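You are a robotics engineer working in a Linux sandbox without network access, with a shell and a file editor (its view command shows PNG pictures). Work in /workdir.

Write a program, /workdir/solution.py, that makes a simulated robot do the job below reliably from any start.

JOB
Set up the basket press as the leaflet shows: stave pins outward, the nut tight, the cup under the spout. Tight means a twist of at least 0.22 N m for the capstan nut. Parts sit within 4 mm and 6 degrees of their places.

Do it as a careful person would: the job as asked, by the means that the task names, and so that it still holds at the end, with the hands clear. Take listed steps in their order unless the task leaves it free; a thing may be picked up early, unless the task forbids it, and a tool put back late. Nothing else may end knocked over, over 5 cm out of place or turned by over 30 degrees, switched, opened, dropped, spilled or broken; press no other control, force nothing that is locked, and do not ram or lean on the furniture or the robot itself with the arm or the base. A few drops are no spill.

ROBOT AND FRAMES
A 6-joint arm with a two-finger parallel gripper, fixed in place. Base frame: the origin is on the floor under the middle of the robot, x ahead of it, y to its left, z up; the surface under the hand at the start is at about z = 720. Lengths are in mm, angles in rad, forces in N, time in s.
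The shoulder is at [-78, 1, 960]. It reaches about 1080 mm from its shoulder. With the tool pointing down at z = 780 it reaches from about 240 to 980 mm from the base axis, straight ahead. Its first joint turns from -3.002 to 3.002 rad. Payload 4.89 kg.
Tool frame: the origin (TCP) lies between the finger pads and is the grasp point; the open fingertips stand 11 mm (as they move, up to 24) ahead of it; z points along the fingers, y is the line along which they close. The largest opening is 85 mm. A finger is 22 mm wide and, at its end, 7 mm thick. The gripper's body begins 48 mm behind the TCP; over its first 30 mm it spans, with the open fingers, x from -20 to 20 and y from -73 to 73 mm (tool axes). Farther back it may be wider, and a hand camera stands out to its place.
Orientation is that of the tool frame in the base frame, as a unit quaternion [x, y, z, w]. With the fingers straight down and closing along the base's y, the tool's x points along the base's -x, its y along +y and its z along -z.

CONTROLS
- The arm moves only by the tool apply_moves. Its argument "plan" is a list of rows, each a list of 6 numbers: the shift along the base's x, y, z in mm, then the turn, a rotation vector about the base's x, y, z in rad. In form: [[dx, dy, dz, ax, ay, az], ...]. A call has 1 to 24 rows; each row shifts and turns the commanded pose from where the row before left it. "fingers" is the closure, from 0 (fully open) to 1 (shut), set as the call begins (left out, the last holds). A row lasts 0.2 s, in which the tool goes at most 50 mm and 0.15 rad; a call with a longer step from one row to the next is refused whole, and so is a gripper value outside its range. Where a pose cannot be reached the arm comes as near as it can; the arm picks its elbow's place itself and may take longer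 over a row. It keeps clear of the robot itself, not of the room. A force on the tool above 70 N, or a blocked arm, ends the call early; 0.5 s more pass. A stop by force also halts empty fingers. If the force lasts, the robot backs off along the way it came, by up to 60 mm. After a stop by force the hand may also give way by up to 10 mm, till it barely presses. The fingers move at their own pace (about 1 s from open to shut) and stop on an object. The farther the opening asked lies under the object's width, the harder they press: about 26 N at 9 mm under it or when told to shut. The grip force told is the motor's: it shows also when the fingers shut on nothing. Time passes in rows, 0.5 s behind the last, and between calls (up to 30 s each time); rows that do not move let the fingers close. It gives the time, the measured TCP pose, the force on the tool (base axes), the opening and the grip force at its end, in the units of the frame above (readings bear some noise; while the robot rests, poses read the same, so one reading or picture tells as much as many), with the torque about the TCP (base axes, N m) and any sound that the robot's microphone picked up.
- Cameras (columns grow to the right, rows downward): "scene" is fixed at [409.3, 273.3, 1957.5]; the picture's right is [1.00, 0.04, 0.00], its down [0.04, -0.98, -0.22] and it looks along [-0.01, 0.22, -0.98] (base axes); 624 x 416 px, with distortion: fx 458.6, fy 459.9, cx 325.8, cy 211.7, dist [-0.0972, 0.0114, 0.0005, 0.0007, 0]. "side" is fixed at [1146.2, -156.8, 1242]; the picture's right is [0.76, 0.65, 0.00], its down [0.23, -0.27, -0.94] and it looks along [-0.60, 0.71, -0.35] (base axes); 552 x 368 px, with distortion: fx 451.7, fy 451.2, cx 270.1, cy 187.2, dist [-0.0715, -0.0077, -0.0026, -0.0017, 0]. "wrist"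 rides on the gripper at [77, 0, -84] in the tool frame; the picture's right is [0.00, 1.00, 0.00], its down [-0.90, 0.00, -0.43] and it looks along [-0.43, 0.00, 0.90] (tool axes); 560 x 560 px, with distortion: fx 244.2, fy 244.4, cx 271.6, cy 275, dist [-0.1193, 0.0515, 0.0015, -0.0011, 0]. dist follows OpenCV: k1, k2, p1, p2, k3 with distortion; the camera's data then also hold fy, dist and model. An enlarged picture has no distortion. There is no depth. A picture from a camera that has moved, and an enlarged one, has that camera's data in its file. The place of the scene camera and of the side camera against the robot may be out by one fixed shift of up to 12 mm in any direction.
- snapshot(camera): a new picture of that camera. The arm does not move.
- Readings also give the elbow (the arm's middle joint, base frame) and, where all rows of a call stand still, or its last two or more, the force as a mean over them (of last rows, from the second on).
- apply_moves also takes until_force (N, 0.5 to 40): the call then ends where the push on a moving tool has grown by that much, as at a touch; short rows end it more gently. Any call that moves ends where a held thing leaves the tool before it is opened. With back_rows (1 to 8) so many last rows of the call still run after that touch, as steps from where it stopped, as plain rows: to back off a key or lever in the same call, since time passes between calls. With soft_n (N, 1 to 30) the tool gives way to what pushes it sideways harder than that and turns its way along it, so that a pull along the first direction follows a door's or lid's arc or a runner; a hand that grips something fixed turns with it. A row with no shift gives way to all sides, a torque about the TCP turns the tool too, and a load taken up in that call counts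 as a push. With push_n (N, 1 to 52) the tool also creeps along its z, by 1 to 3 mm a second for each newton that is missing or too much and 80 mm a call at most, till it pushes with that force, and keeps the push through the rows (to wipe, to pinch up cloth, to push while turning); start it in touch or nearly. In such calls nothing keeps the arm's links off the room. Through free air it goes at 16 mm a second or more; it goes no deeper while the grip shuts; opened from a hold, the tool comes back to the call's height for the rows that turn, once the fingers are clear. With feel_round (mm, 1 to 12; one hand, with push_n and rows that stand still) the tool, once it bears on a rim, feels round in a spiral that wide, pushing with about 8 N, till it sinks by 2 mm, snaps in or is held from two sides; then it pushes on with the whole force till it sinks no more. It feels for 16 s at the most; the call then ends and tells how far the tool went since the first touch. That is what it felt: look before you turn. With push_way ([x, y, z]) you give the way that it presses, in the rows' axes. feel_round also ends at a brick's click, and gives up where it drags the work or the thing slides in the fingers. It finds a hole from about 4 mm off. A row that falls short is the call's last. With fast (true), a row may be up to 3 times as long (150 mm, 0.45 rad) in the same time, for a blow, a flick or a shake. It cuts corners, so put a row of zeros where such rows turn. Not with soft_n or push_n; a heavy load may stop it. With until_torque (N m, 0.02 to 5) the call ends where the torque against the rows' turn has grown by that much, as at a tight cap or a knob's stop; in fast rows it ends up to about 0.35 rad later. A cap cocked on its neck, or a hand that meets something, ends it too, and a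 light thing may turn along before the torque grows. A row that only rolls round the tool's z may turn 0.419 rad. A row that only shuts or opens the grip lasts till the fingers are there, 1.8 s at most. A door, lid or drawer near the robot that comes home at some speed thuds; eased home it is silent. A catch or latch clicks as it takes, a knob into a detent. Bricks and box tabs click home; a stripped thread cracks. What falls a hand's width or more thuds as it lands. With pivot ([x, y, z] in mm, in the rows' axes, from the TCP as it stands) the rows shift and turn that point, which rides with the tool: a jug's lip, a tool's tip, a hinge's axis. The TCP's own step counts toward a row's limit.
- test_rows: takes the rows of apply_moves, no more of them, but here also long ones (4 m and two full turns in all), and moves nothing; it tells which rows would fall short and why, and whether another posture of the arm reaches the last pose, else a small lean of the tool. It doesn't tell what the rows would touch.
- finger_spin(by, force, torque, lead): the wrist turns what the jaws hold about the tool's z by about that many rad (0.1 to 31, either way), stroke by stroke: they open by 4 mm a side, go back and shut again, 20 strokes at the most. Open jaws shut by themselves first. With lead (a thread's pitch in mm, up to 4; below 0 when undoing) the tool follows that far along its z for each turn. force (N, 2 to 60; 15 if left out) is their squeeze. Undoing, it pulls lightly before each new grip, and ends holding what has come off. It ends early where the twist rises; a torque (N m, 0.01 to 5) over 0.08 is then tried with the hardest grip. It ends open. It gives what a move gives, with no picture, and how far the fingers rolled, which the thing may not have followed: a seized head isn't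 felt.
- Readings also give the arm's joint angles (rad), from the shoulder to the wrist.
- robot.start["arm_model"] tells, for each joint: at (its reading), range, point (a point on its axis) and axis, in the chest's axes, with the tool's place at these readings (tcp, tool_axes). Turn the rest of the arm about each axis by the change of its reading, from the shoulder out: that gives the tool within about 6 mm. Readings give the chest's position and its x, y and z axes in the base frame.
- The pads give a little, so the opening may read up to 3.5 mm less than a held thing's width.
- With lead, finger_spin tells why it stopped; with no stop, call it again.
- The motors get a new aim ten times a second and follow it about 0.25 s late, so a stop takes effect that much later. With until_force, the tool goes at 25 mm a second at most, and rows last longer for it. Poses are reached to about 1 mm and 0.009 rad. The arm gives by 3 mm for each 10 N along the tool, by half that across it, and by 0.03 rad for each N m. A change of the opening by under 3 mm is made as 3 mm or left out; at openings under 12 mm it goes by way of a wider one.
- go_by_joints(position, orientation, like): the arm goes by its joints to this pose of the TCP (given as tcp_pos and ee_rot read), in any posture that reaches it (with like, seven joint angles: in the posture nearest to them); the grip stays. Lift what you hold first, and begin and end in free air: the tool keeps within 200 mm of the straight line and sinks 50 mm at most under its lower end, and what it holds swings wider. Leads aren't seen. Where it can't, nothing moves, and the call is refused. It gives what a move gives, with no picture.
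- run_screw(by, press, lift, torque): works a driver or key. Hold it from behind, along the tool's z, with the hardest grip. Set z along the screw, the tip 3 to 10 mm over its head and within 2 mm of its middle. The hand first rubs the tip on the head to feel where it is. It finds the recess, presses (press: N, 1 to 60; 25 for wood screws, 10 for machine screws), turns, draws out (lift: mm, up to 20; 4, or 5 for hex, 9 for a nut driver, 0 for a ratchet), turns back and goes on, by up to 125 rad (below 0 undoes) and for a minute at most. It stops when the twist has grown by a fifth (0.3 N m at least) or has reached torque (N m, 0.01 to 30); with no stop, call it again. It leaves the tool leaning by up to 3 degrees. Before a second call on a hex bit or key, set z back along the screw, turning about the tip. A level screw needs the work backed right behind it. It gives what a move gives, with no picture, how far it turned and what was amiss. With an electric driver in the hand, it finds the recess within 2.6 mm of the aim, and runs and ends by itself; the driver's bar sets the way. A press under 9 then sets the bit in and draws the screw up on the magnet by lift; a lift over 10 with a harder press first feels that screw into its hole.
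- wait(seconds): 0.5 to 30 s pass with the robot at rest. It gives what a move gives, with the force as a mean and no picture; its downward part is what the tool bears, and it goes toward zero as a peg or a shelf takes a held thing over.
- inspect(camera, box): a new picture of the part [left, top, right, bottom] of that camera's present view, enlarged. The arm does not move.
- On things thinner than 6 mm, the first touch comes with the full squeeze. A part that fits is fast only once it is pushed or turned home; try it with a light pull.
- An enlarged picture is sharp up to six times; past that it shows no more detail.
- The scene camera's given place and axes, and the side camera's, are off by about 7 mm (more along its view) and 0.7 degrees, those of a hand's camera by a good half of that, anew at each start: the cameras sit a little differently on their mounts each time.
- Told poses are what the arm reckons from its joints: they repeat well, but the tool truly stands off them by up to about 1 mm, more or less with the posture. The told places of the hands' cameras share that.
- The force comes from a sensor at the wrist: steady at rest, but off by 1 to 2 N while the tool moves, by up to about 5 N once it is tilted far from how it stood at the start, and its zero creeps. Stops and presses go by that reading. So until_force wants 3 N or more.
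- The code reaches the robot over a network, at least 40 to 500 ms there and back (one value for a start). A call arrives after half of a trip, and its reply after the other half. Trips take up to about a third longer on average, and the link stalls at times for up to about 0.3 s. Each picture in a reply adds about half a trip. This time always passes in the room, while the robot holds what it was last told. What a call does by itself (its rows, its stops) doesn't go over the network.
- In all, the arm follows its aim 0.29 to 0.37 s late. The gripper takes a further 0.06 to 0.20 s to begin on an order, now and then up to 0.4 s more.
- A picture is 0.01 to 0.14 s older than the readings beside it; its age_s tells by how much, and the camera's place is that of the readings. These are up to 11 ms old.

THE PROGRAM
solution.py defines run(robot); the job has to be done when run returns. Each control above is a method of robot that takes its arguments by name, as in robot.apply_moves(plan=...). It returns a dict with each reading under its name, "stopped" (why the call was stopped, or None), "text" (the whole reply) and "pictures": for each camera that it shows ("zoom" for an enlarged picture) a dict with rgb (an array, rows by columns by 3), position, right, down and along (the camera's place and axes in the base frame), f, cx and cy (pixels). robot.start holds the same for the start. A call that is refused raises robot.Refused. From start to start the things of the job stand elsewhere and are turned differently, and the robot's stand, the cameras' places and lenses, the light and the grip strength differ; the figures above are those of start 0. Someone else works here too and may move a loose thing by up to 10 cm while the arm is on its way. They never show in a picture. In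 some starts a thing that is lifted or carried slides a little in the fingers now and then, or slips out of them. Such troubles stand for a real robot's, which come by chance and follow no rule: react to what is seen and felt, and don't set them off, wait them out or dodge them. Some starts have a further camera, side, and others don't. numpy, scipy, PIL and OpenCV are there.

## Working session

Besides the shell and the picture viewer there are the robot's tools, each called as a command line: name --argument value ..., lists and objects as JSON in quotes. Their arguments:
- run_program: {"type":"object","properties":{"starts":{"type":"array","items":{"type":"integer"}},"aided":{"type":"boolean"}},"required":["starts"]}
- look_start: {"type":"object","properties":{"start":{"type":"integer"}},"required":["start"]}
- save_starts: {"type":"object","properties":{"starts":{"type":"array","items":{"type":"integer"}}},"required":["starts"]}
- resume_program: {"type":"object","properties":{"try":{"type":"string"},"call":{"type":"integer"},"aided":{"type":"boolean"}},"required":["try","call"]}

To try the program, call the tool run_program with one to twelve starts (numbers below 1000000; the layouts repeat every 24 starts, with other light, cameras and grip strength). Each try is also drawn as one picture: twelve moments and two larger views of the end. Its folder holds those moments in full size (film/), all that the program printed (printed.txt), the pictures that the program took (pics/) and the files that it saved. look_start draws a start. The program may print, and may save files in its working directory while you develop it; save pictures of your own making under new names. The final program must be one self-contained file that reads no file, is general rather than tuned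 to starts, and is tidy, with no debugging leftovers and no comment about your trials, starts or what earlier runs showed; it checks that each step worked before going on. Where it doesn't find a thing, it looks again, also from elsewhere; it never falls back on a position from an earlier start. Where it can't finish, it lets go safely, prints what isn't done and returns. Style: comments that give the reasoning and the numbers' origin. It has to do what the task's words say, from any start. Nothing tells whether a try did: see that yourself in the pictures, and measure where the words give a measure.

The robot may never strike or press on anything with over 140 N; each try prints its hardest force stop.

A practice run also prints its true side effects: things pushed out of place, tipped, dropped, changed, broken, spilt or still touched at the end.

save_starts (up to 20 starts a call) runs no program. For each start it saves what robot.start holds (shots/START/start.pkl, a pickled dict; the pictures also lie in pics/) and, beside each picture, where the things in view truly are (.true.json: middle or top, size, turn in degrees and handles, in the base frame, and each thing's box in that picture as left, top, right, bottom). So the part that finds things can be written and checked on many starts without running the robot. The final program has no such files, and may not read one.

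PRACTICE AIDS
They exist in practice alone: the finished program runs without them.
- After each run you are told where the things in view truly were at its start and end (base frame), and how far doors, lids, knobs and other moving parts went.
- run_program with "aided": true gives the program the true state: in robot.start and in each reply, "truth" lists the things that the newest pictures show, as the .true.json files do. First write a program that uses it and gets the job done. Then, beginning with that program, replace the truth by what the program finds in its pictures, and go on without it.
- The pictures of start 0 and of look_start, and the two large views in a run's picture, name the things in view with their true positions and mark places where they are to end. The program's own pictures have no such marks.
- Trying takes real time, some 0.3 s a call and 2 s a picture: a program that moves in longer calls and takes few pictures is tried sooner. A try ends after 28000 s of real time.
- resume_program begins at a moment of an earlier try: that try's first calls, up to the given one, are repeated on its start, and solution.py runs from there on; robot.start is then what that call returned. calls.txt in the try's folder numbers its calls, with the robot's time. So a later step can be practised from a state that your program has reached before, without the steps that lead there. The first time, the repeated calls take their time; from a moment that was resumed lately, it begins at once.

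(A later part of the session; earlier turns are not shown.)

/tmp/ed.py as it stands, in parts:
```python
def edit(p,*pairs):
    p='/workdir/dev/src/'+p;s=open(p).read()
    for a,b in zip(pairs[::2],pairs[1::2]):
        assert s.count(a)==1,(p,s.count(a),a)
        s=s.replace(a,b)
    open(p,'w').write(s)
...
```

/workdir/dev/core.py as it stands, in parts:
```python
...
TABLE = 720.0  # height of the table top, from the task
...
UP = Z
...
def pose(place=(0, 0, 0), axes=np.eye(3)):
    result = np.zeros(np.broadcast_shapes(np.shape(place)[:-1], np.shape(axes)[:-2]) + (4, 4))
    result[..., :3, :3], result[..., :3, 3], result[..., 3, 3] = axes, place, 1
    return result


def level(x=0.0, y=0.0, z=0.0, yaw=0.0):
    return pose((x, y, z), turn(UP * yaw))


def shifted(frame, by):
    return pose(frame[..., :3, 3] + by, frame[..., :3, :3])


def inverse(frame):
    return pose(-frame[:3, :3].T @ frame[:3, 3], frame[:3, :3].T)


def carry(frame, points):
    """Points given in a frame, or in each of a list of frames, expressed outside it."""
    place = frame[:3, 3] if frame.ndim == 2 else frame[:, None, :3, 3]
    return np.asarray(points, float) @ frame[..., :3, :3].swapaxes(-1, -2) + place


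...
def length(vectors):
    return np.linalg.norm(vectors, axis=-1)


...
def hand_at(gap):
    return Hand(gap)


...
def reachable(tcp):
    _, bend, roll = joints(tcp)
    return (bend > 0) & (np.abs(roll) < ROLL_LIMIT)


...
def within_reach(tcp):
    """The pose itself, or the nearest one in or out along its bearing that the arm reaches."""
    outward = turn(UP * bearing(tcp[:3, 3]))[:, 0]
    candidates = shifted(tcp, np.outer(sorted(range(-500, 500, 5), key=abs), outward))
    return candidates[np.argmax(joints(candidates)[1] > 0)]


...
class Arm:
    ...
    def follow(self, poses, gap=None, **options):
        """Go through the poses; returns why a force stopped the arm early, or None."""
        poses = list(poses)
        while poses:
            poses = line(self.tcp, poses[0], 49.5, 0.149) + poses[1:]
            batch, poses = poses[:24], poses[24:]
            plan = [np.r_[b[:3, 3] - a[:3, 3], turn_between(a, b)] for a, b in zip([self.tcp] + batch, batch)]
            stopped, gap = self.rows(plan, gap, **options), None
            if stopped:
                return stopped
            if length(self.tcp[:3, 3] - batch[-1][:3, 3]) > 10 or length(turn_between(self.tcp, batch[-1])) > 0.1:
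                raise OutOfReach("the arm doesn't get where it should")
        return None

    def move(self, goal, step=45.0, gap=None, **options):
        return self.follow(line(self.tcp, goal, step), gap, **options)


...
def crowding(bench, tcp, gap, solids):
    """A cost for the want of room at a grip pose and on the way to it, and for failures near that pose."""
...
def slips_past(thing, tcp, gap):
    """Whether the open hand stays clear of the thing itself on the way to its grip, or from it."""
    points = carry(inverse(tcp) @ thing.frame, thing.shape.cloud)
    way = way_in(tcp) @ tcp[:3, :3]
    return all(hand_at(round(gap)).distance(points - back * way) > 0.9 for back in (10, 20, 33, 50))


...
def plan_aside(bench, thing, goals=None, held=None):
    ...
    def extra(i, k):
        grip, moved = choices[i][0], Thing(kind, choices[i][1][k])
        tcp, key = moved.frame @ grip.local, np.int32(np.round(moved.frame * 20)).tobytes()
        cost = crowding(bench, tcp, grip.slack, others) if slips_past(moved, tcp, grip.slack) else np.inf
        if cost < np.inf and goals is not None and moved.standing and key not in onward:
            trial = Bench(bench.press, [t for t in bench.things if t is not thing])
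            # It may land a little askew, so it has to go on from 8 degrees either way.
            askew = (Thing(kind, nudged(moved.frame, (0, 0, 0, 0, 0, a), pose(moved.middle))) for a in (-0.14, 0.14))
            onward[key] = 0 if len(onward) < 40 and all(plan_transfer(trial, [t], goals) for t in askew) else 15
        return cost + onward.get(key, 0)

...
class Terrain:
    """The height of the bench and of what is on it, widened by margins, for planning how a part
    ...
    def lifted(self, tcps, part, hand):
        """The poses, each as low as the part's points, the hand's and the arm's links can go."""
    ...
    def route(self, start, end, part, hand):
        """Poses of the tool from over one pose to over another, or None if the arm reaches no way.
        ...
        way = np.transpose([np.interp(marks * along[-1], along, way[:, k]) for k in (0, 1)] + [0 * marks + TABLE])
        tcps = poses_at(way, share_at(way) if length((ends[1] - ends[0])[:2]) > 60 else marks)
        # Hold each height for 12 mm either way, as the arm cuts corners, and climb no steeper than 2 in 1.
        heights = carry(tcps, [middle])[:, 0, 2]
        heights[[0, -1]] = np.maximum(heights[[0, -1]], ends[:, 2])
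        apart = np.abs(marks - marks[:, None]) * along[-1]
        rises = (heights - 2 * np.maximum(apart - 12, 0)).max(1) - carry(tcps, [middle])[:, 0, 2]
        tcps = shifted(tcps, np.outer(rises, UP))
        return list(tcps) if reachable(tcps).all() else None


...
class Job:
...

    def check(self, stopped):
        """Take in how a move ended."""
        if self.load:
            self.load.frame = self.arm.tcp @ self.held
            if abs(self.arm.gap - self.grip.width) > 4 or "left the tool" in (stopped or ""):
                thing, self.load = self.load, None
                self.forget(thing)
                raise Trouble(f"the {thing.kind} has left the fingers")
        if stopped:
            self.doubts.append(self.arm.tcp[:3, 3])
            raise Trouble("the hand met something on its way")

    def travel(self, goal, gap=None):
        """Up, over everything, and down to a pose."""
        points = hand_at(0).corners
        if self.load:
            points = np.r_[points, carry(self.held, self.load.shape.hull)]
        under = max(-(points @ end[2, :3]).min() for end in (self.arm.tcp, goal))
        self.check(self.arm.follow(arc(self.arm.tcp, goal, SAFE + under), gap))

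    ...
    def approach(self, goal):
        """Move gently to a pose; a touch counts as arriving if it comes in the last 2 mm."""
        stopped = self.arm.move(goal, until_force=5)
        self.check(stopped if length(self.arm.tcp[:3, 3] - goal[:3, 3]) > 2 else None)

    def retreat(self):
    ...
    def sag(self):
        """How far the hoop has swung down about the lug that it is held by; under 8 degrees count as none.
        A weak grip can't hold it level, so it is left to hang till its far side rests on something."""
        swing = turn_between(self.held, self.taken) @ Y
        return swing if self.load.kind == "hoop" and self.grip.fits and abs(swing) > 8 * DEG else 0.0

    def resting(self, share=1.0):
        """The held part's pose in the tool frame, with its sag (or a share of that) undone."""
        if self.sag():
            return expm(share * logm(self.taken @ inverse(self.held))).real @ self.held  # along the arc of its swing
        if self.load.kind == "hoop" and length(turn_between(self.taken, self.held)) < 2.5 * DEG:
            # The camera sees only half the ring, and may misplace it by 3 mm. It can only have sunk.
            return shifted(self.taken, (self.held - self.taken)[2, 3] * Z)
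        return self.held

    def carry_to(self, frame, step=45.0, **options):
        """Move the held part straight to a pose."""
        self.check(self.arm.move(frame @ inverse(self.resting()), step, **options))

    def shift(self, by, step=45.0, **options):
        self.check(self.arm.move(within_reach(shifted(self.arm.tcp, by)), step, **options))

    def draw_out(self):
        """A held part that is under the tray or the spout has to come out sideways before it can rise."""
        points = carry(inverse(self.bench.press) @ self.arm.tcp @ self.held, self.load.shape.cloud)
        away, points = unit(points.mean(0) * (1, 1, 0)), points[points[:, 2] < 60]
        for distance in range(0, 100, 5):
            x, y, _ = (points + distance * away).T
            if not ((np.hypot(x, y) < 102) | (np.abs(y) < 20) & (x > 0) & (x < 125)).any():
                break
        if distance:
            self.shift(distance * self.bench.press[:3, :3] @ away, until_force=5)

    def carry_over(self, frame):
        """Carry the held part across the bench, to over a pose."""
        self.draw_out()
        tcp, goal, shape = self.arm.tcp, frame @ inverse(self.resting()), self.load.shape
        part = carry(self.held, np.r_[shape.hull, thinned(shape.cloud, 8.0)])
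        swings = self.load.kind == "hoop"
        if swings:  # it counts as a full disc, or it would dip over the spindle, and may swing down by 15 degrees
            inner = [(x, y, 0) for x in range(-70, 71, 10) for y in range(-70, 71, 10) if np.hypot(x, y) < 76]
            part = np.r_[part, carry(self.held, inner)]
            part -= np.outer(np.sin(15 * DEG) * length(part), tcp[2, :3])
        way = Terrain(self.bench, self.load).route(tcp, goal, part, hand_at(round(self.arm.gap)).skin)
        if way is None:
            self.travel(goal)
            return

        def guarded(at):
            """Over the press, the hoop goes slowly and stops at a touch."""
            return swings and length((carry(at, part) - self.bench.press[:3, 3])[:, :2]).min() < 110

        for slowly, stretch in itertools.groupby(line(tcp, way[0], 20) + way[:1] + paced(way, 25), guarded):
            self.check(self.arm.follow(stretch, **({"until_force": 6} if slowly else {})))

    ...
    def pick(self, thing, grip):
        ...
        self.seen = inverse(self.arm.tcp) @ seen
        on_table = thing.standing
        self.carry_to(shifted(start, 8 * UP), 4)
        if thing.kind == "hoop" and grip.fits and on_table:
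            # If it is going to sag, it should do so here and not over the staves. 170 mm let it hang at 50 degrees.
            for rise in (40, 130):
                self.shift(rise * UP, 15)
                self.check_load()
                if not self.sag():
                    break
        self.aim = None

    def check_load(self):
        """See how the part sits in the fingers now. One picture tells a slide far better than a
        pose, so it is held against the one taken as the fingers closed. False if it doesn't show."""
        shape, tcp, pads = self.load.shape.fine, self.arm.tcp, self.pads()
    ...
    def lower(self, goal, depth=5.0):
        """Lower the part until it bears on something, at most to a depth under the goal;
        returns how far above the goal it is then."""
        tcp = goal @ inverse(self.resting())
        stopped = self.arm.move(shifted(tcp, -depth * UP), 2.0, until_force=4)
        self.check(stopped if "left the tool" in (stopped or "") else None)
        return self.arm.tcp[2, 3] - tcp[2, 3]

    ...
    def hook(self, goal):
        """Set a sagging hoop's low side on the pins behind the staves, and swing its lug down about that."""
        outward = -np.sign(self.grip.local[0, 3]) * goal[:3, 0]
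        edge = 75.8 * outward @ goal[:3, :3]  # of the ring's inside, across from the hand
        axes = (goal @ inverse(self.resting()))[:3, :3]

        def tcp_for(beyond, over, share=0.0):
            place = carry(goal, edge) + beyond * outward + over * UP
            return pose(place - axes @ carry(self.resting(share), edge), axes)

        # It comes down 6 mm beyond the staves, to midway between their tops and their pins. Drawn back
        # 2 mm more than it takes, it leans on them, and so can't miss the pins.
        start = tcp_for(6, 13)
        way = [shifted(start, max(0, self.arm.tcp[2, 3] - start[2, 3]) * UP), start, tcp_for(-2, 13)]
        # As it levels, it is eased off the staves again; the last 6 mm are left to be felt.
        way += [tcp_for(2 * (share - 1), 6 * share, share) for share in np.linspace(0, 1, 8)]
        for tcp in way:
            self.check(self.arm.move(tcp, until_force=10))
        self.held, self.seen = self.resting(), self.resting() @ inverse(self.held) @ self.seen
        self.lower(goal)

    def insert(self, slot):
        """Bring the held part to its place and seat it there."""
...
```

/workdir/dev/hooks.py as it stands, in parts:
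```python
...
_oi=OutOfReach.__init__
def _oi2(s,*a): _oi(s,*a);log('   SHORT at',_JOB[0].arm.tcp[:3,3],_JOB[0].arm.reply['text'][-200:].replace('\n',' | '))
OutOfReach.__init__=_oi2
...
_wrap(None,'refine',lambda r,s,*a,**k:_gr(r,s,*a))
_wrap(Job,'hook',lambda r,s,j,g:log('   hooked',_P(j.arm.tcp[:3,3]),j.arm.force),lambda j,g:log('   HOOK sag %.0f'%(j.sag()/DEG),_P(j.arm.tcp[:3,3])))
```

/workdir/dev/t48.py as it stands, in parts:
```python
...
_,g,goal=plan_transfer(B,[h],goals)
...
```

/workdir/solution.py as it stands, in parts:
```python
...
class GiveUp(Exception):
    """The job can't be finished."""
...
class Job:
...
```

```bash
cd /workdir/dev; python3 - <<'E'
import sys;sys.path.insert(0,'/tmp')
from ed import *
edit('50_plan.py',
'''        cost = crowding(bench, tcp, grip.slack, others) if slips_past(moved, tcp, grip.slack) else np.inf
''','''        if not (held or slips_past(moved, tcp, grip.slack)):  # a grip that is made already can't be chosen
            return np.inf
        cost = crowding(bench, tcp, grip.slack, others)
''',
'''        return list(tcps) if reachable(tcps).all() else None
''','''        # Far out, the arm may have to draw in a little as it rises.
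        tcps = tcps[reachable(tcps[:10]).argmax():]
        return list(tcps) if reachable(tcps).all() else None
''')
edit('60_job.py',
'''    def check(self, stopped):
        """Take in how a move ended."""
''','''    def check(self, stopped, may_touch=False):
        """Take in how a move ended."""
''',
'''        if stopped:
            self.doubts''','''        if stopped and not may_touch:
            self.doubts''',
'''        self.check(stopped if length(self.arm.tcp[:3, 3] - goal[:3, 3]) > 2 else None)
''','''        self.check(stopped, length(self.arm.tcp[:3, 3] - goal[:3, 3]) <= 2)
''',
'''        stopped = self.arm.move(shifted(tcp, -depth * UP), 2.0, until_force=4)
        self.check(stopped if "left the tool" in (stopped or "") else None)
''','''        self.check(self.arm.move(shifted(tcp, -depth * UP), 2.0, until_force=4), may_touch=True)
''',
'''        if distance:
            self.shift(distance''','''        if distance and self.arm.tcp[2, 3] < TABLE + 110:  # a hand that is higher holds nothing under them
            self.shift(distance''',
'''        way = Terrain(self.bench, self.load).route(tcp, goal, part, hand_at(round(self.arm.gap)).skin)
        if way is None:
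            self.travel(goal)
            return
''','''        terrain, hand = Terrain(self.bench, self.load), hand_at(round(self.arm.gap)).skin
        way = terrain.route(tcp, goal, part, hand)
        if way is None:
            self.travel(within_reach(max(goal, *terrain.lifted(goal[None], part, hand), key=lambda end: end[2, 3])))
            return
''',
'''        """Set a sagging hoop's low side on the pins behind the staves, and swing its lug down about that."""
''','''        """Set a sagging hoop's low side on the pins behind the staves, and swing its lug down about that.
        Returns how far above the goal it comes to rest."""
''',
'''        def tcp_for(beyond, over, share=0.0):
            place = carry(goal, edge) + beyond * outward + over * UP
            return pose(place - axes @ carry(self.resting(share), edge), axes)
''','''        def tcp_for(beyond, over):
            place = carry(goal, edge) + beyond * outward + over * UP
            return pose(place - axes @ carry(self.held, edge), axes)
''',
'''        way = [shifted(start, max(0, self.arm.tcp[2, 3] - start[2, 3]) * UP), start, tcp_for(-2, 13)]
        # As it levels, it is eased off the staves again; the last 6 mm are left to be felt.
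        way += [tcp_for(2 * (share - 1), 6 * share, share) for share in np.linspace(0, 1, 8)]
        for tcp in way:
            self.check(self.arm.move(tcp, until_force=10))
        self.held, self.seen = self.resting(), self.resting() @ inverse(self.held) @ self.seen
        self.lower(goal)
''','''        for tcp in (shifted(start, max(0, self.arm.tcp[2, 3] - start[2, 3]) * UP), start, tcp_for(-2, 13)):
            self.check(self.arm.move(tcp, until_force=10))
        # As it levels, it is eased off the staves again; the last 6 mm are left to be felt. Should it
        # have missed, it comes to lie on their tops, and the hand meets those in the last two steps.
        for share, held in [(share, self.resting(share)) for share in np.linspace(0, 1, 8)]:
            self.held, self.seen = held, held @ inverse(self.held) @ self.seen
            stopped = self.arm.move(tcp_for(2 * (share - 1), 6 * share), until_force=10)
            self.check(stopped, share > 0.8)
            if stopped:
                return np.inf
        return self.lower(goal)
''',
'''            if self.sag():
                self.hook(goal)
                return
            self.carry_to(gate, until_force=4)
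            if outward:
                self.carry_to(shifted(goal, height * UP), until_force=4)
''','''            if not self.sag():
                self.carry_to(gate, until_force=4)
            elif self.hook(goal) < home:
                return
            if outward:
                self.carry_to(shifted(goal, height * UP), until_force=4)
''')
E
sed -i "s/_JOB\[0\].arm.reply\['text'\]\[-200:\]/_JOB[0].arm.reply['text'][:420]/" hooks.py
sed -i "s/log('   hooked',_P/log('   hooked',r,_P/" hooks.py
python3 build.py hooks.py e6.py; python3 lint.py core.py | grep -v "unused local"; python3 t48.py | cut -c1-150; grep -n "def resting" -A10 src/60_job.py
```

```text
unused globals ['ALONG_X', 'NUT_ARM']
no attr self.__dict__ 533
unused methods []
long lines []
[330.8  611.93 720.  ] -0.08866017380037776 66.12853424209727
  leaflet [-60.12 288.61 133.88] -3.2973524725890506
  rack [-280.66  -20.33    9.25] -0.016132219984968665
  rack [-280.86   84.61    9.25] -0.02148392755286451
  hoop [396.43 155.56   9.  ] 9.385641839669107
  plate [ 187.47 -148.32   14.05] -170.0229215501959
  plate [ 359.31 -148.18   14.05] -23.71999273672111
  block [250.05 -21.39  15.1 ] 75.0109889102146
  block [ -58.74 -189.82   15.1 ] 38.15497555616977
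  disc [-147.48   15.67   10.  ] 3.0397854110242175
  cup [124.8  148.11  21.1 ] -8.870370607320481
  nut [-410.47  279.96   13.5 ] 121.92033833715382
pick [302.14 139.97  29.03] [0.82 0.49 0.64] place [ 95.56  -0.   173.23] [ 0.78  1.25 -2.38] 15.000000004902057 [[ 0.97 -0.   -0.26]
 [-0.   -1.    0.  ]
 [-0.26 -0.   -0.97]]
0 True 251 0 end [ 95.56   0.   312.49]
14 True 252 0 end [ 95.56   0.   339.31]
25 True 248 0 end [ 95.56   0.   368.82]
40 True 269 0 end [ 95.56   0.   418.  ]
spots [array([-550.,   35.,    0.]), array([-550.,  -40.,   -0.]), array([-550.,  110.,    0.]), array([-505., -100.,    0.]), array([-535.,  170.,   
True
[1.5, 0, 0] True False
[-1.5, 0, 0] True True
[0, 0, 1.5] True True
[0, 0, -1.5] True True
[0.8, 0, 0] True False
[-0.8, 0, 0] True True
[0, 0.8, 0] True False
252:    def resting(self, share=1.0):
253-        """The held part's pose in the tool frame, with its sag (or a share of that) undone."""
254-        if self.sag():
255-            return expm(share * logm(self.taken @ inverse(self.held))).real @ self.held  # along the arc of its swing
256-        if self.load.kind == "hoop" and length(turn_between(self.taken, self.held)) < 2.5 * DEG:
257-            # The camera sees only half the ring, and may misplace it by 3 mm. It can only have sunk.
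258-            return shifted(self.taken, (self.held - self.taken)[2, 3] * Z)
259-        return self.held
260-
261-    def carry_to(self, frame, step=45.0, **options):
262-        """Move the held part straight to a pose."""
```

```bash
cd /workdir/dev; python3 - <<'E'
import sys;sys.path.insert(0,'/tmp')
from ed import *
edit('60_job.py',
'''        # have missed, it comes to lie on their tops, and the hand meets those in the last two steps.
''','''        # have missed, it comes to lie on their tops, which stop the hand once the ring is nearly level.
''',
'''            stopped = self.arm.move(tcp_for(2 * (share - 1), 6 * share), until_force=10)
            self.check(stopped, share > 0.8)
            if stopped:
                return np.inf
''','''            self.check(self.arm.move(tcp_for(2 * (share - 1), 6 * share), until_force=10), may_touch=not self.sag())
''')
E
python3 build.py hooks.py e6.py ../runs/039_start45/state_0391_hoop.pkl "_LIMIT=[420]"; python3 lint.py core.py | grep -v "unused local"
```

```text
call 391
unused globals ['ALONG_X', 'NUT_ARM']
no attr self.__dict__ 533
unused methods []
long lines []
```

resume_program --try "039_start45" --call 391

```text
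start 45: the program ran to its end; ended at 1323 s after 208 calls; force stops 0; side effects: bp nut is still touched; picture: runs/040_start45/film.png
truly, at the start (base frame, mm): press stave middle [142.0, 746.0, 769.0], turned -158.0 degrees; press stave middle [316.0, 775.0, 769.0], turned -171.0 degrees; press stave middle [-44.0, 429.0, 769.0], turned 119.0 degrees; press stave middle [176.0, 466.0, 769.0], turned 6.0 degrees; press stave middle [227.0, 736.0, 769.0], turned -73.0 degrees; press stave middle [73.0, 776.0, 769.0], turned 176.0 degrees; press stave middle [-174.0, 852.0, 769.0], turned 132.0 degrees; press stave middle [390.0, 769.0, 769.0], turned -90.0 degrees; press stave middle [-4.0, 768.0, 769.0], turned 26.0 degrees; press stave middle [192.0, 411.0, 769.0], turned 41.0 degrees; steel hoop middle [727.0, 765.0, 729.0], turned 9.0 degrees; pulp bag middle [-118.0, 561.0, 745.0], turned -97.0 degrees; half plate middle [517.0, 462.0, 734.0], turned -170.0 degrees; pressing block middle [580.0, 588.0, 735.0], turned 165.0 degrees; pulp bag middle [52.0, 475.0, 745.0], turned -168.0 degrees; half plate middle [689.0, 461.0, 734.0], turned -24.0 degrees
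truly, at the end (base frame, mm): press stave middle [398.0, 632.0, 841.0], turned -72.0 degrees; press stave middle [263.0, 588.0, 841.0], turned 107.0 degrees; press stave middle [289.0, 553.0, 841.0], turned 144.0 degrees; press stave middle [264.0, 632.0, 841.0], turned 72.0 degrees; press stave middle [397.0, 588.0, 841.0], turned -108.0 degrees; press stave middle [330.0, 681.0, 841.0], turned 0.0 degrees; press stave middle [289.0, 667.0, 841.0], turned 36.0 degrees; press stave middle [371.0, 552.0, 841.0], turned -144.0 degrees; press stave middle [330.0, 540.0, 841.0], turned 180.0 degrees; press stave middle [372.0, 667.0, 841.0], turned -36.0 degrees; steel hoop middle [329.0, 611.0, 873.0], turned -180.0 degrees; pulp bag middle [331.0, 643.0, 835.0], turned 1.0 degrees; half plate middle [331.0, 643.0, 874.0], turned 0.0 degrees; pressing block middle [352.0, 612.0, 903.0], turned 0.0 degrees; pulp bag middle [332.0, 577.0, 835.0], turned 178.0 degrees; half plate middle [330.0, 578.0, 874.0], turned 180.0 degrees
```

```bash
cd /workdir/dev; head -n 48 ../runs/040_start45/log.txt | cut -c1-230; grep -c PRINT ../runs/040_start45/log.txt
```

```text
[   1] STEP hoop call 392 t 851.8 MB 97
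[   1] PICK hoop [396.43 155.56   9.  ] tilt 0 lean 15 pad [-91.78   0.    14.9 ] w 14 30 call 392
[   5]    fit hoop moved [ 0.1  -0.33  0.   -0.   -0.   -0.15] score 0.68 v001
[  11]      rows t=867 3 0 {} -> [302.28 139.14  29.2 ] F [ 0.33 -1.13  0.43] T [0.19, -0.06, 0.12] gap 14.1 
[  12]    taken sup 0.52
[  18]    load SLID [ -3.93   0.46 -20.69  -0.02  14.02  -0.04] sup 0.77 v002
[  27]    SWUNG? [-12.06   0.2  -41.52   0.14  26.37   0.05] -0.03 0.85 v003
[  27]    load SLID [-12.41   0.18 -41.66   0.16  26.37   0.01] sup 0.82 v004
[  27]   INSERT [ -0.   -0.  144.2] 180 call 405
[  46]    load SLID [-1.52 -1.31 -4.77 -0.48  2.51 -0.72] sup 0.75 v005
[  46]    HOOK sag -43 [ 94.9   -0.18 416.6 ]
[  81]      rows t=925 6 None {'until_force': 4} -> [ 95.7    0.12 174.2 ] F [ 0.2 -0.9 -1. ] T [0.14, 0.02, -0.05] gap 14.1 stopped in row 6: touch
[  81]    lower 0.8 F [ 0.2 -0.9 -1. ]
[  81]    hooked 0.797657453714578 [ 95.7    0.12 174.2 ] [ 0.2 -0.9 -1. ]
[  86]    fit hoop moved [ 1.37 -0.64  0.    0.    0.    0.18] score 0.81 v006
[  86] STEP plate call 424 t 930.5 MB 151
[  91] PICK plate [ 359.31 -148.18   14.05] tilt 0 lean 15 pad [-20.78  28.15  26.9 ] w 15.5 31.5 call 424
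[ 100]    fit plate moved [ 0.76  0.1  -0.    0.   -0.    0.02] score 0.87 v007
[ 106]      rows t=956 3 0 {} -> [ 335.02 -143.31   40.5 ] F [ 0.74 -1.38  0.  ] T [0.23, 0.11, 0.06] gap 16.0 
[ 107]    taken sup 0.75
[ 108]   INSERT [  0.   0. 140.] 180 call 433
[ 119]    load ok [-0.02 -0.52 -0.13  0.25 -0.   -0.05] sup 0.80 v008
[ 126]    load ok [ 0.26  0.05 -0.02  0.03  0.    0.51] sup 0.81 v009
[ 127]    press [ 0.15 -0.02 -0.19]
[ 130]    lower 32.8 F [ 0.4 -1.3 -1.3]
[ 135]      rows t=982 19 None {'until_force': 4} -> [ 25.34 -28.49 180.4 ] F [ 0.1 -1.5 -1.4] T [0.25, 0.06, -0.05] gap 16.0 stopped in row 19: touch
[ 135]    lower 0.1 F [ 0.1 -1.5 -1.4]
[ 139]    fit plate moved [ 0.11 -0.83  0.   -0.   -0.   -0.42] score 0.84 v010
[ 139] STEP plate call 448 t 987.5 MB 153
[ 143] PICK plate [ 187.47 -148.32   14.05] tilt 0 lean 15 pad [-20.78  28.15  26.9 ] w 15.5 31.5 call 448
[ 147]    fit plate moved [-0.08  0.38  0.   -0.    0.    0.12] score 0.87 v011
[ 152]      rows t=1005 3 0 {} -> [ 210.91 -139.4    40.3 ] F [-0.05 -1.23 -1.38] T [0.14, 0.15, -0.02] gap 16.0 
[ 153]    taken sup 0.82
[ 155]   INSERT [  0.   0. 140.] 0 call 456
[ 166]    load ok [-0.18  0.26 -0.08  0.17 -0.   -0.37] sup 0.62 v012
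[ 172]    load ok [ 0.01  0.04 -0.06  0.11  0.    0.01] sup 0.62 v013
[ 173]    press [-0.06 -0.58 -0.12]
[ 176]    lower 33.3 F [ 1.1 -2.3 -1.2]
[ 181]      rows t=1031 20 None {'until_force': 4} -> [-23.84  26.54 180.5 ] F [ 0.7 -1.5 -0.3] T [0.19, 0.04, 0.06] gap 16.0 stopped in row 20: touch
[ 181]    lower 0.3 F [ 0.7 -1.5 -0.3]
[ 185]    fit plate moved [ 1.68 -0.69  0.   -0.    0.    0.33] score 0.87 v014
[ 185] STEP block call 471 t 1036.8 MB 154
[ 191] PICK block [250.05 -21.39  15.1 ] tilt 0 lean 7 pad [28.  0. 18.] w 25.8 41.8 call 471
[ 197]    fit block moved [-1.94  0.04  0.    0.   -0.   -0.06] score 0.78 v015
[ 201]      rows t=1059 3 0 {} -> [257.89   6.17  32.9 ] F [ 1.03 -0.84 -0.82] T [0.01, 0.16, -0.01] gap 25.8 
[ 202]    taken sup 0.76
[ 204]   INSERT [-22.   0. 168.] -90 call 479
[ 206]      rows t=1064 24 None {} -> [198.42  46.78  65.1 ] F [ 0.  -1.5 -1.6] T [0.18, 0.01, 0.01] gap 0.0 stopped in row 8: the held thing left the tool; the commanded pose is now the measured one
1
```

```bash
cd /workdir/dev; cat > e13.py <<'E'
_hk=Job.hook;_MISS=[np.array(_OFF,float)]
def _hook2(j,goal):
    return _hk(j,shifted(goal,_MISS.pop()) if _MISS else goal)
Job.hook=_hook2
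_adv=Job.advance
def _adv2(j,kind):
    if kind=='plate': raise GiveUp('dev: hoop done')
    _adv(j,kind)
Job.advance=_adv2
E
cat build.py; python3 build.py hooks.py e6.py ../runs/039_start45/state_0391_hoop.pkl "_LIMIT=[700];_OFF=(0,6,0)" e13.py; tail -n 14 ../solution.py | cut -c1-100
```

```text
import sys,glob,pickle
import numpy as np
src=''.join(open(f).read() for f in sorted(glob.glob('/workdir/dev/src/*.py')))
open('/workdir/dev/core.py','w').write(src)
def plain(v):
    if isinstance(v,np.ndarray): return v.tolist()
    if isinstance(v,dict): return {k:plain(x) for k,x in v.items()}
    if isinstance(v,(list,tuple)): return [plain(x) for x in v]
    if isinstance(v,np.generic): return v.item()
    return v
for f in sys.argv[1:]:
    if f.endswith('.pkl'):
        st=plain(pickle.load(open(f,'rb')));print('call',st['call']);src+='\n\n_STATE=%r\n'%st
    elif '=' in f: src+='\n'+f+'\n'
    else: src+='\n\n'+open('/workdir/dev/'+f).read()
open('/workdir/solution.py','w').write(src.rstrip('\n')+'\n')
call 391
_STATE={'call': 391, 'press': [[0.9999988027583699, 0.0015474113306649553, 7.578790933473792e-11, 33

_LIMIT=[700];_OFF=(0,6,0)


_hk=Job.hook;_MISS=[np.array(_OFF,float)]
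def _hook2(j,goal):
    return _hk(j,shifted(goal,_MISS.pop()) if _MISS else goal)
Job.hook=_hook2
_adv=Job.advance
def _adv2(j,kind):
    if kind=='plate': raise GiveUp('dev: hoop done')
    _adv(j,kind)
Job.advance=_adv2
```

resume_program --try "039_start45" --call 391

```text
start 45: the program ran to its end; ended at 1050 s after 80 calls; force stops 0; side effects: none; picture: runs/041_start45/film.png
truly, at the start (base frame, mm): press stave middle [142.0, 746.0, 769.0], turned -158.0 degrees; press stave middle [316.0, 775.0, 769.0], turned -171.0 degrees; press stave middle [-44.0, 429.0, 769.0], turned 119.0 degrees; press stave middle [176.0, 466.0, 769.0], turned 6.0 degrees; press stave middle [227.0, 736.0, 769.0], turned -73.0 degrees; press stave middle [73.0, 776.0, 769.0], turned 176.0 degrees; press stave middle [-174.0, 852.0, 769.0], turned 132.0 degrees; press stave middle [390.0, 769.0, 769.0], turned -90.0 degrees; press stave middle [-4.0, 768.0, 769.0], turned 26.0 degrees; press stave middle [192.0, 411.0, 769.0], turned 41.0 degrees; steel hoop middle [727.0, 765.0, 729.0], turned 9.0 degrees; pulp bag middle [-118.0, 561.0, 745.0], turned -97.0 degrees; half plate middle [517.0, 462.0, 734.0], turned -170.0 degrees; pressing block middle [580.0, 588.0, 735.0], turned 165.0 degrees; pulp bag middle [52.0, 475.0, 745.0], turned -168.0 degrees; half plate middle [689.0, 461.0, 734.0], turned -24.0 degrees
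truly, at the end (base frame, mm): press stave middle [397.0, 632.0, 841.0], turned -72.0 degrees; press stave middle [263.0, 588.0, 841.0], turned 108.0 degrees; press stave middle [289.0, 553.0, 841.0], turned 144.0 degrees; press stave middle [264.0, 631.0, 841.0], turned 72.0 degrees; press stave middle [398.0, 588.0, 841.0], turned -108.0 degrees; press stave middle [330.0, 681.0, 841.0], turned 0.0 degrees; press stave middle [289.0, 667.0, 841.0], turned 36.0 degrees; press stave middle [372.0, 552.0, 841.0], turned -144.0 degrees; press stave middle [331.0, 540.0, 841.0], turned -180.0 degrees; press stave middle [372.0, 667.0, 841.0], turned -36.0 degrees; steel hoop middle [331.0, 612.0, 873.0], turned -180.0 degrees; pulp bag middle [331.0, 643.0, 835.0], turned 1.0 degrees; half plate middle [517.0, 462.0, 734.0], turned -170.0 degrees; pressing block middle [580.0, 588.0, 735.0], turned 165.0 degrees; pulp bag middle [332.0, 577.0, 835.0], turned 178.0 degrees; half plate middle [689.0, 461.0, 734.0], turned -24.0 degrees
```

```bash
cd /workdir/dev; cat ../runs/041_start45/log.txt | cut -c1-200 | tail -n +9 | head -n 60
```

```text
[  30]   INSERT [ -0.   -0.  144.2] 180 call 405
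[  57]    SWUNG? [ 4.08 -0.02 -4.77 -0.12  3.26  0.09] 0.28 0.63 v005
[  57]    load SLID [ 4.03  0.33 -4.72 -0.12  3.26  0.37] sup 0.63 v006
[  57]    HOOK sag -44 [ 95.5   -0.28 417.1 ]
[  90]      rows t=922 1 None {'until_force': 10} -> [ 94.89   6.82 196.4 ] F [ 0.3 -1.6 -3.5] T [0.15, -0.06, -0.05] gap 14.1 stopped in row 1: touch
[  93]      rows t=924 15 None {'until_force': 4} -> [ 94.69   6.12 195.  ] F [ 0.2 -1.2 -2.6] T [0.07, -0.07, -0.03] gap 14.1 stopped in row 4: touch
[  93]    lower 21.9 F [ 0.2 -1.2 -2.6]
[  93]    hooked 21.901334775839473 [ 94.69   6.12 195.  ] [ 0.2 -1.2 -2.6]
[  97]    load SLID [-0.16 -1.15  5.84  0.23 -0.36 -0.17] sup 0.59 v007
[  99]    press [-0.3  -0.1  -0.18]
[ 103]      rows t=930 2 None {'until_force': 4} -> [ 92.9   -0.58 198.2 ] F [ 0.2 -1.3 -2.6] T [0.07, -0.03, -0.04] gap 14.1 stopped in row 2: touch
[ 103]    lower 30.8 F [ 0.2 -1.3 -2.6]
[ 109]    lower 34.1 F [ 0.  -1.6 -2.2]
[ 111]      rows t=936 20 None {'until_force': 4} -> [ 91.8   -0.48 201.1 ] F [ 0.1 -1.6 -2.5] T [0.26, -0.03, -0.05] gap 14.1 stopped in row 3: touch
[ 111]    lower 33.7 F [ 0.1 -1.6 -2.5]
[ 117]    lower 36.7 F [-0.7 -2.  -0.7]
[ 119]      rows t=942 21 None {'until_force': 4} -> [ 92.8   -0.78 199.7 ] F [-0.4 -0.9 -2.5] T [0.2, 0.04, -0.01] gap 14.1 stopped in row 5: touch
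[ 119]    lower 32.3 F [-0.4 -0.9 -2.5]
[ 124]    lower 35.3 F [-3.1 -1.2 -1.7]
[ 130]      rows t=951 21 None {'until_force': 4} -> [ 95.    -1.48 168.9 ] F [ 0.  -1.4 -0.2] T [0.22, 0.03, -0.01] gap 14.1 stopped in row 20: touch
[ 130]    lower 1.5 F [ 0.  -1.4 -0.2]
[ 135]    fit hoop moved [ 4.62  0.65  0.   -0.    0.   -0.37] score 0.75 v008
[ 135] PRINT Trying again: the hoop isn't seen in its place.
[ 135] REVIEW [ -4.62  -0.65 153.2 ] call 442
[ 161]    doubted [('stave', [-64.0, -21.0, 121.0], np.float64(0.17)), ('stave', [-39.0, -55.0, 121.0], np.float64(0.12))]
[ 170]    seek stave [-32.76 -46.57 121.55] tilt 7 score 0.19 v009
[ 190]    seek hoop [ -4.46  -0.35 153.58] tilt 0 score 0.77 v010
[ 198]    seek stave [-61.69 -19.92 121.55] tilt 4 score 0.57 v011
[ 207]    seek stave [-37.78 -52.92 121.4 ] tilt 4 score 0.65 v012
[ 207] STEP hoop call 457 t 992.8 MB 376
[ 207] PICK hoop [ -4.46  -0.35 153.58] tilt 0 lean 0 pad [91.  0. 12.] w 14 30 call 457
[ 226]    fit hoop moved [ 0.14  0.06  0.    0.    0.   -0.06] score 0.83 v013
[ 232]      rows t=1038 3 0 {} -> [-95.41   0.73 170.4 ] F [ 0.26 -2.03 -0.87] T [0.25, 0.08, -0.02] gap 14.1 
[ 234]    taken sup 0.65
[ 236]   INSERT [ -0.   -0.  144.2] 180 call 465
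[ 240]      rows t=1044 7 None {'until_force': 4} -> [-90.6    0.13 172.3 ] F [ 0.  -1.2 -2.6] T [0.19, 0.09, 0.01] gap 14.1 stopped in row 7: touch
[ 240]    lower 1.6 F [ 0.  -1.2 -2.6]
[ 245]    fit hoop moved [-0.93 -1.73  0.   -0.   -0.   -0.07] score 0.81 v014
[ 245] GAVE UP dev: hoop done
```

```bash
cd /workdir/dev; cat > e14.py <<'E'
_hk=Job.hook;_MISS=[1]
def _hook2(j,goal):
    if _MISS:
        _MISS.pop();h=j.resting(0.25);j.held,j.seen=h,h@inverse(j.held)@j.seen
    return _hk(j,goal)
Job.hook=_hook2
_adv=Job.advance
def _adv2(j,kind):
    if kind=='plate': raise GiveUp('dev: hoop done')
    _adv(j,kind)
Job.advance=_adv2
E
python3 build.py hooks.py e6.py ../runs/039_start45/state_0391_hoop.pkl "_LIMIT=[900]" e14.py
```

```text
call 391
```

resume_program --try "039_start45" --call 391

```text
start 45: the program ran to its end; ended at 981 s after 57 calls; force stops 0; side effects: none; picture: runs/042_start45/film.png
truly, at the start (base frame, mm): press stave middle [142.0, 746.0, 769.0], turned -158.0 degrees; press stave middle [316.0, 775.0, 769.0], turned -171.0 degrees; press stave middle [-44.0, 429.0, 769.0], turned 119.0 degrees; press stave middle [176.0, 466.0, 769.0], turned 6.0 degrees; press stave middle [227.0, 736.0, 769.0], turned -73.0 degrees; press stave middle [73.0, 776.0, 769.0], turned 176.0 degrees; press stave middle [-174.0, 852.0, 769.0], turned 132.0 degrees; press stave middle [390.0, 769.0, 769.0], turned -90.0 degrees; press stave middle [-4.0, 768.0, 769.0], turned 26.0 degrees; press stave middle [192.0, 411.0, 769.0], turned 41.0 degrees; steel hoop middle [727.0, 765.0, 729.0], turned 9.0 degrees; pulp bag middle [-118.0, 561.0, 745.0], turned -97.0 degrees; half plate middle [517.0, 462.0, 734.0],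 turned -170.0 degrees; pressing block middle [580.0, 588.0, 735.0], turned 165.0 degrees; pulp bag middle [52.0, 475.0, 745.0], turned -168.0 degrees; half plate middle [689.0, 461.0, 734.0], turned -24.0 degrees
truly, at the end (base frame, mm): press stave middle [398.0, 632.0, 841.0], turned -72.0 degrees; press stave middle [263.0, 588.0, 841.0], turned 108.0 degrees; press stave middle [289.0, 553.0, 841.0], turned 144.0 degrees; press stave middle [263.0, 632.0, 841.0], turned 72.0 degrees; press stave middle [397.0, 588.0, 841.0], turned -108.0 degrees; press stave middle [330.0, 681.0, 841.0], turned 0.0 degrees; press stave middle [289.0, 667.0, 841.0], turned 36.0 degrees; press stave middle [371.0, 553.0, 841.0], turned -144.0 degrees; press stave middle [330.0, 540.0, 841.0], turned 180.0 degrees; press stave middle [372.0, 667.0, 841.0], turned -36.0 degrees; steel hoop middle [330.0, 612.0, 873.0], turned 180.0 degrees; pulp bag middle [331.0, 643.0, 835.0], turned 1.0 degrees; half plate middle [517.0, 462.0, 734.0], turned -170.0 degrees; pressing block middle [580.0, 588.0, 735.0], turned 165.0 degrees; pulp bag middle [332.0, 577.0, 835.0], turned 178.0 degrees; half plate middle [689.0, 461.0, 734.0], turned -24.0 degrees
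```

```bash
cd /workdir/dev; cat ../runs/042_start45/log.txt | cut -c1-200 | tail -n +9 | head -n 70
```

```text
[  24] REVIEW [390.74 151.79 148.92] call 403
[  53]    seek hoop [355.27 147.98   9.  ] tilt 0 score 0.77 v003
[  53] STEP hoop call 417 t 894.8 MB 372
[  53] PICK hoop [355.27 147.98   9.  ] tilt 0 lean 8 pad [-91.39   0.    14.97] w 14 30 call 417
[  64]    fit hoop moved [ 0.04 -0.64  0.    0.    0.   -0.08] score 0.71 v004
[  72]      rows t=924 3 0 {} -> [263.99 132.68  29.5 ] F [-0.04 -1.66 -0.22] T [0.1, -0.14, -0.03] gap 14.1 
[  73]    taken sup 0.40
[  80]    load SLID [ -4.79   0.6  -13.34   0.09  10.16   0.  ] sup 0.47 v005
[  87]    load SLID [ -9.33  -0.16 -38.74  -0.24  25.49  -0.13] sup 0.69 v006
[  87]   INSERT [ -0.   -0.  144.2] 180 call 429
[ 109]    load SLID [ -2.84  -1.49 -11.1   -0.04   6.46  -0.65] sup 0.75 v007
[ 109]    HOOK sag -32 [ 92.8   -0.38 396.5 ]
[ 142]      rows t=975 6 None {'until_force': 4} -> [ 92.7    0.12 174.3 ] F [ 0.3 -1.7  0.1] T [0.27, 0.09, -0.02] gap 14.1 stopped in row 6: touch
[ 142]    lower 0.6 F [ 0.3 -1.7  0.1]
[ 142]    hooked 0.5988002833156543 [ 92.7    0.12 174.3 ] [ 0.3 -1.7  0.1]
[ 146]    fit hoop moved [ 1.17 -1.32  0.    0.    0.   -0.09] score 0.83 v008
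[ 146] GAVE UP dev: hoop done
```

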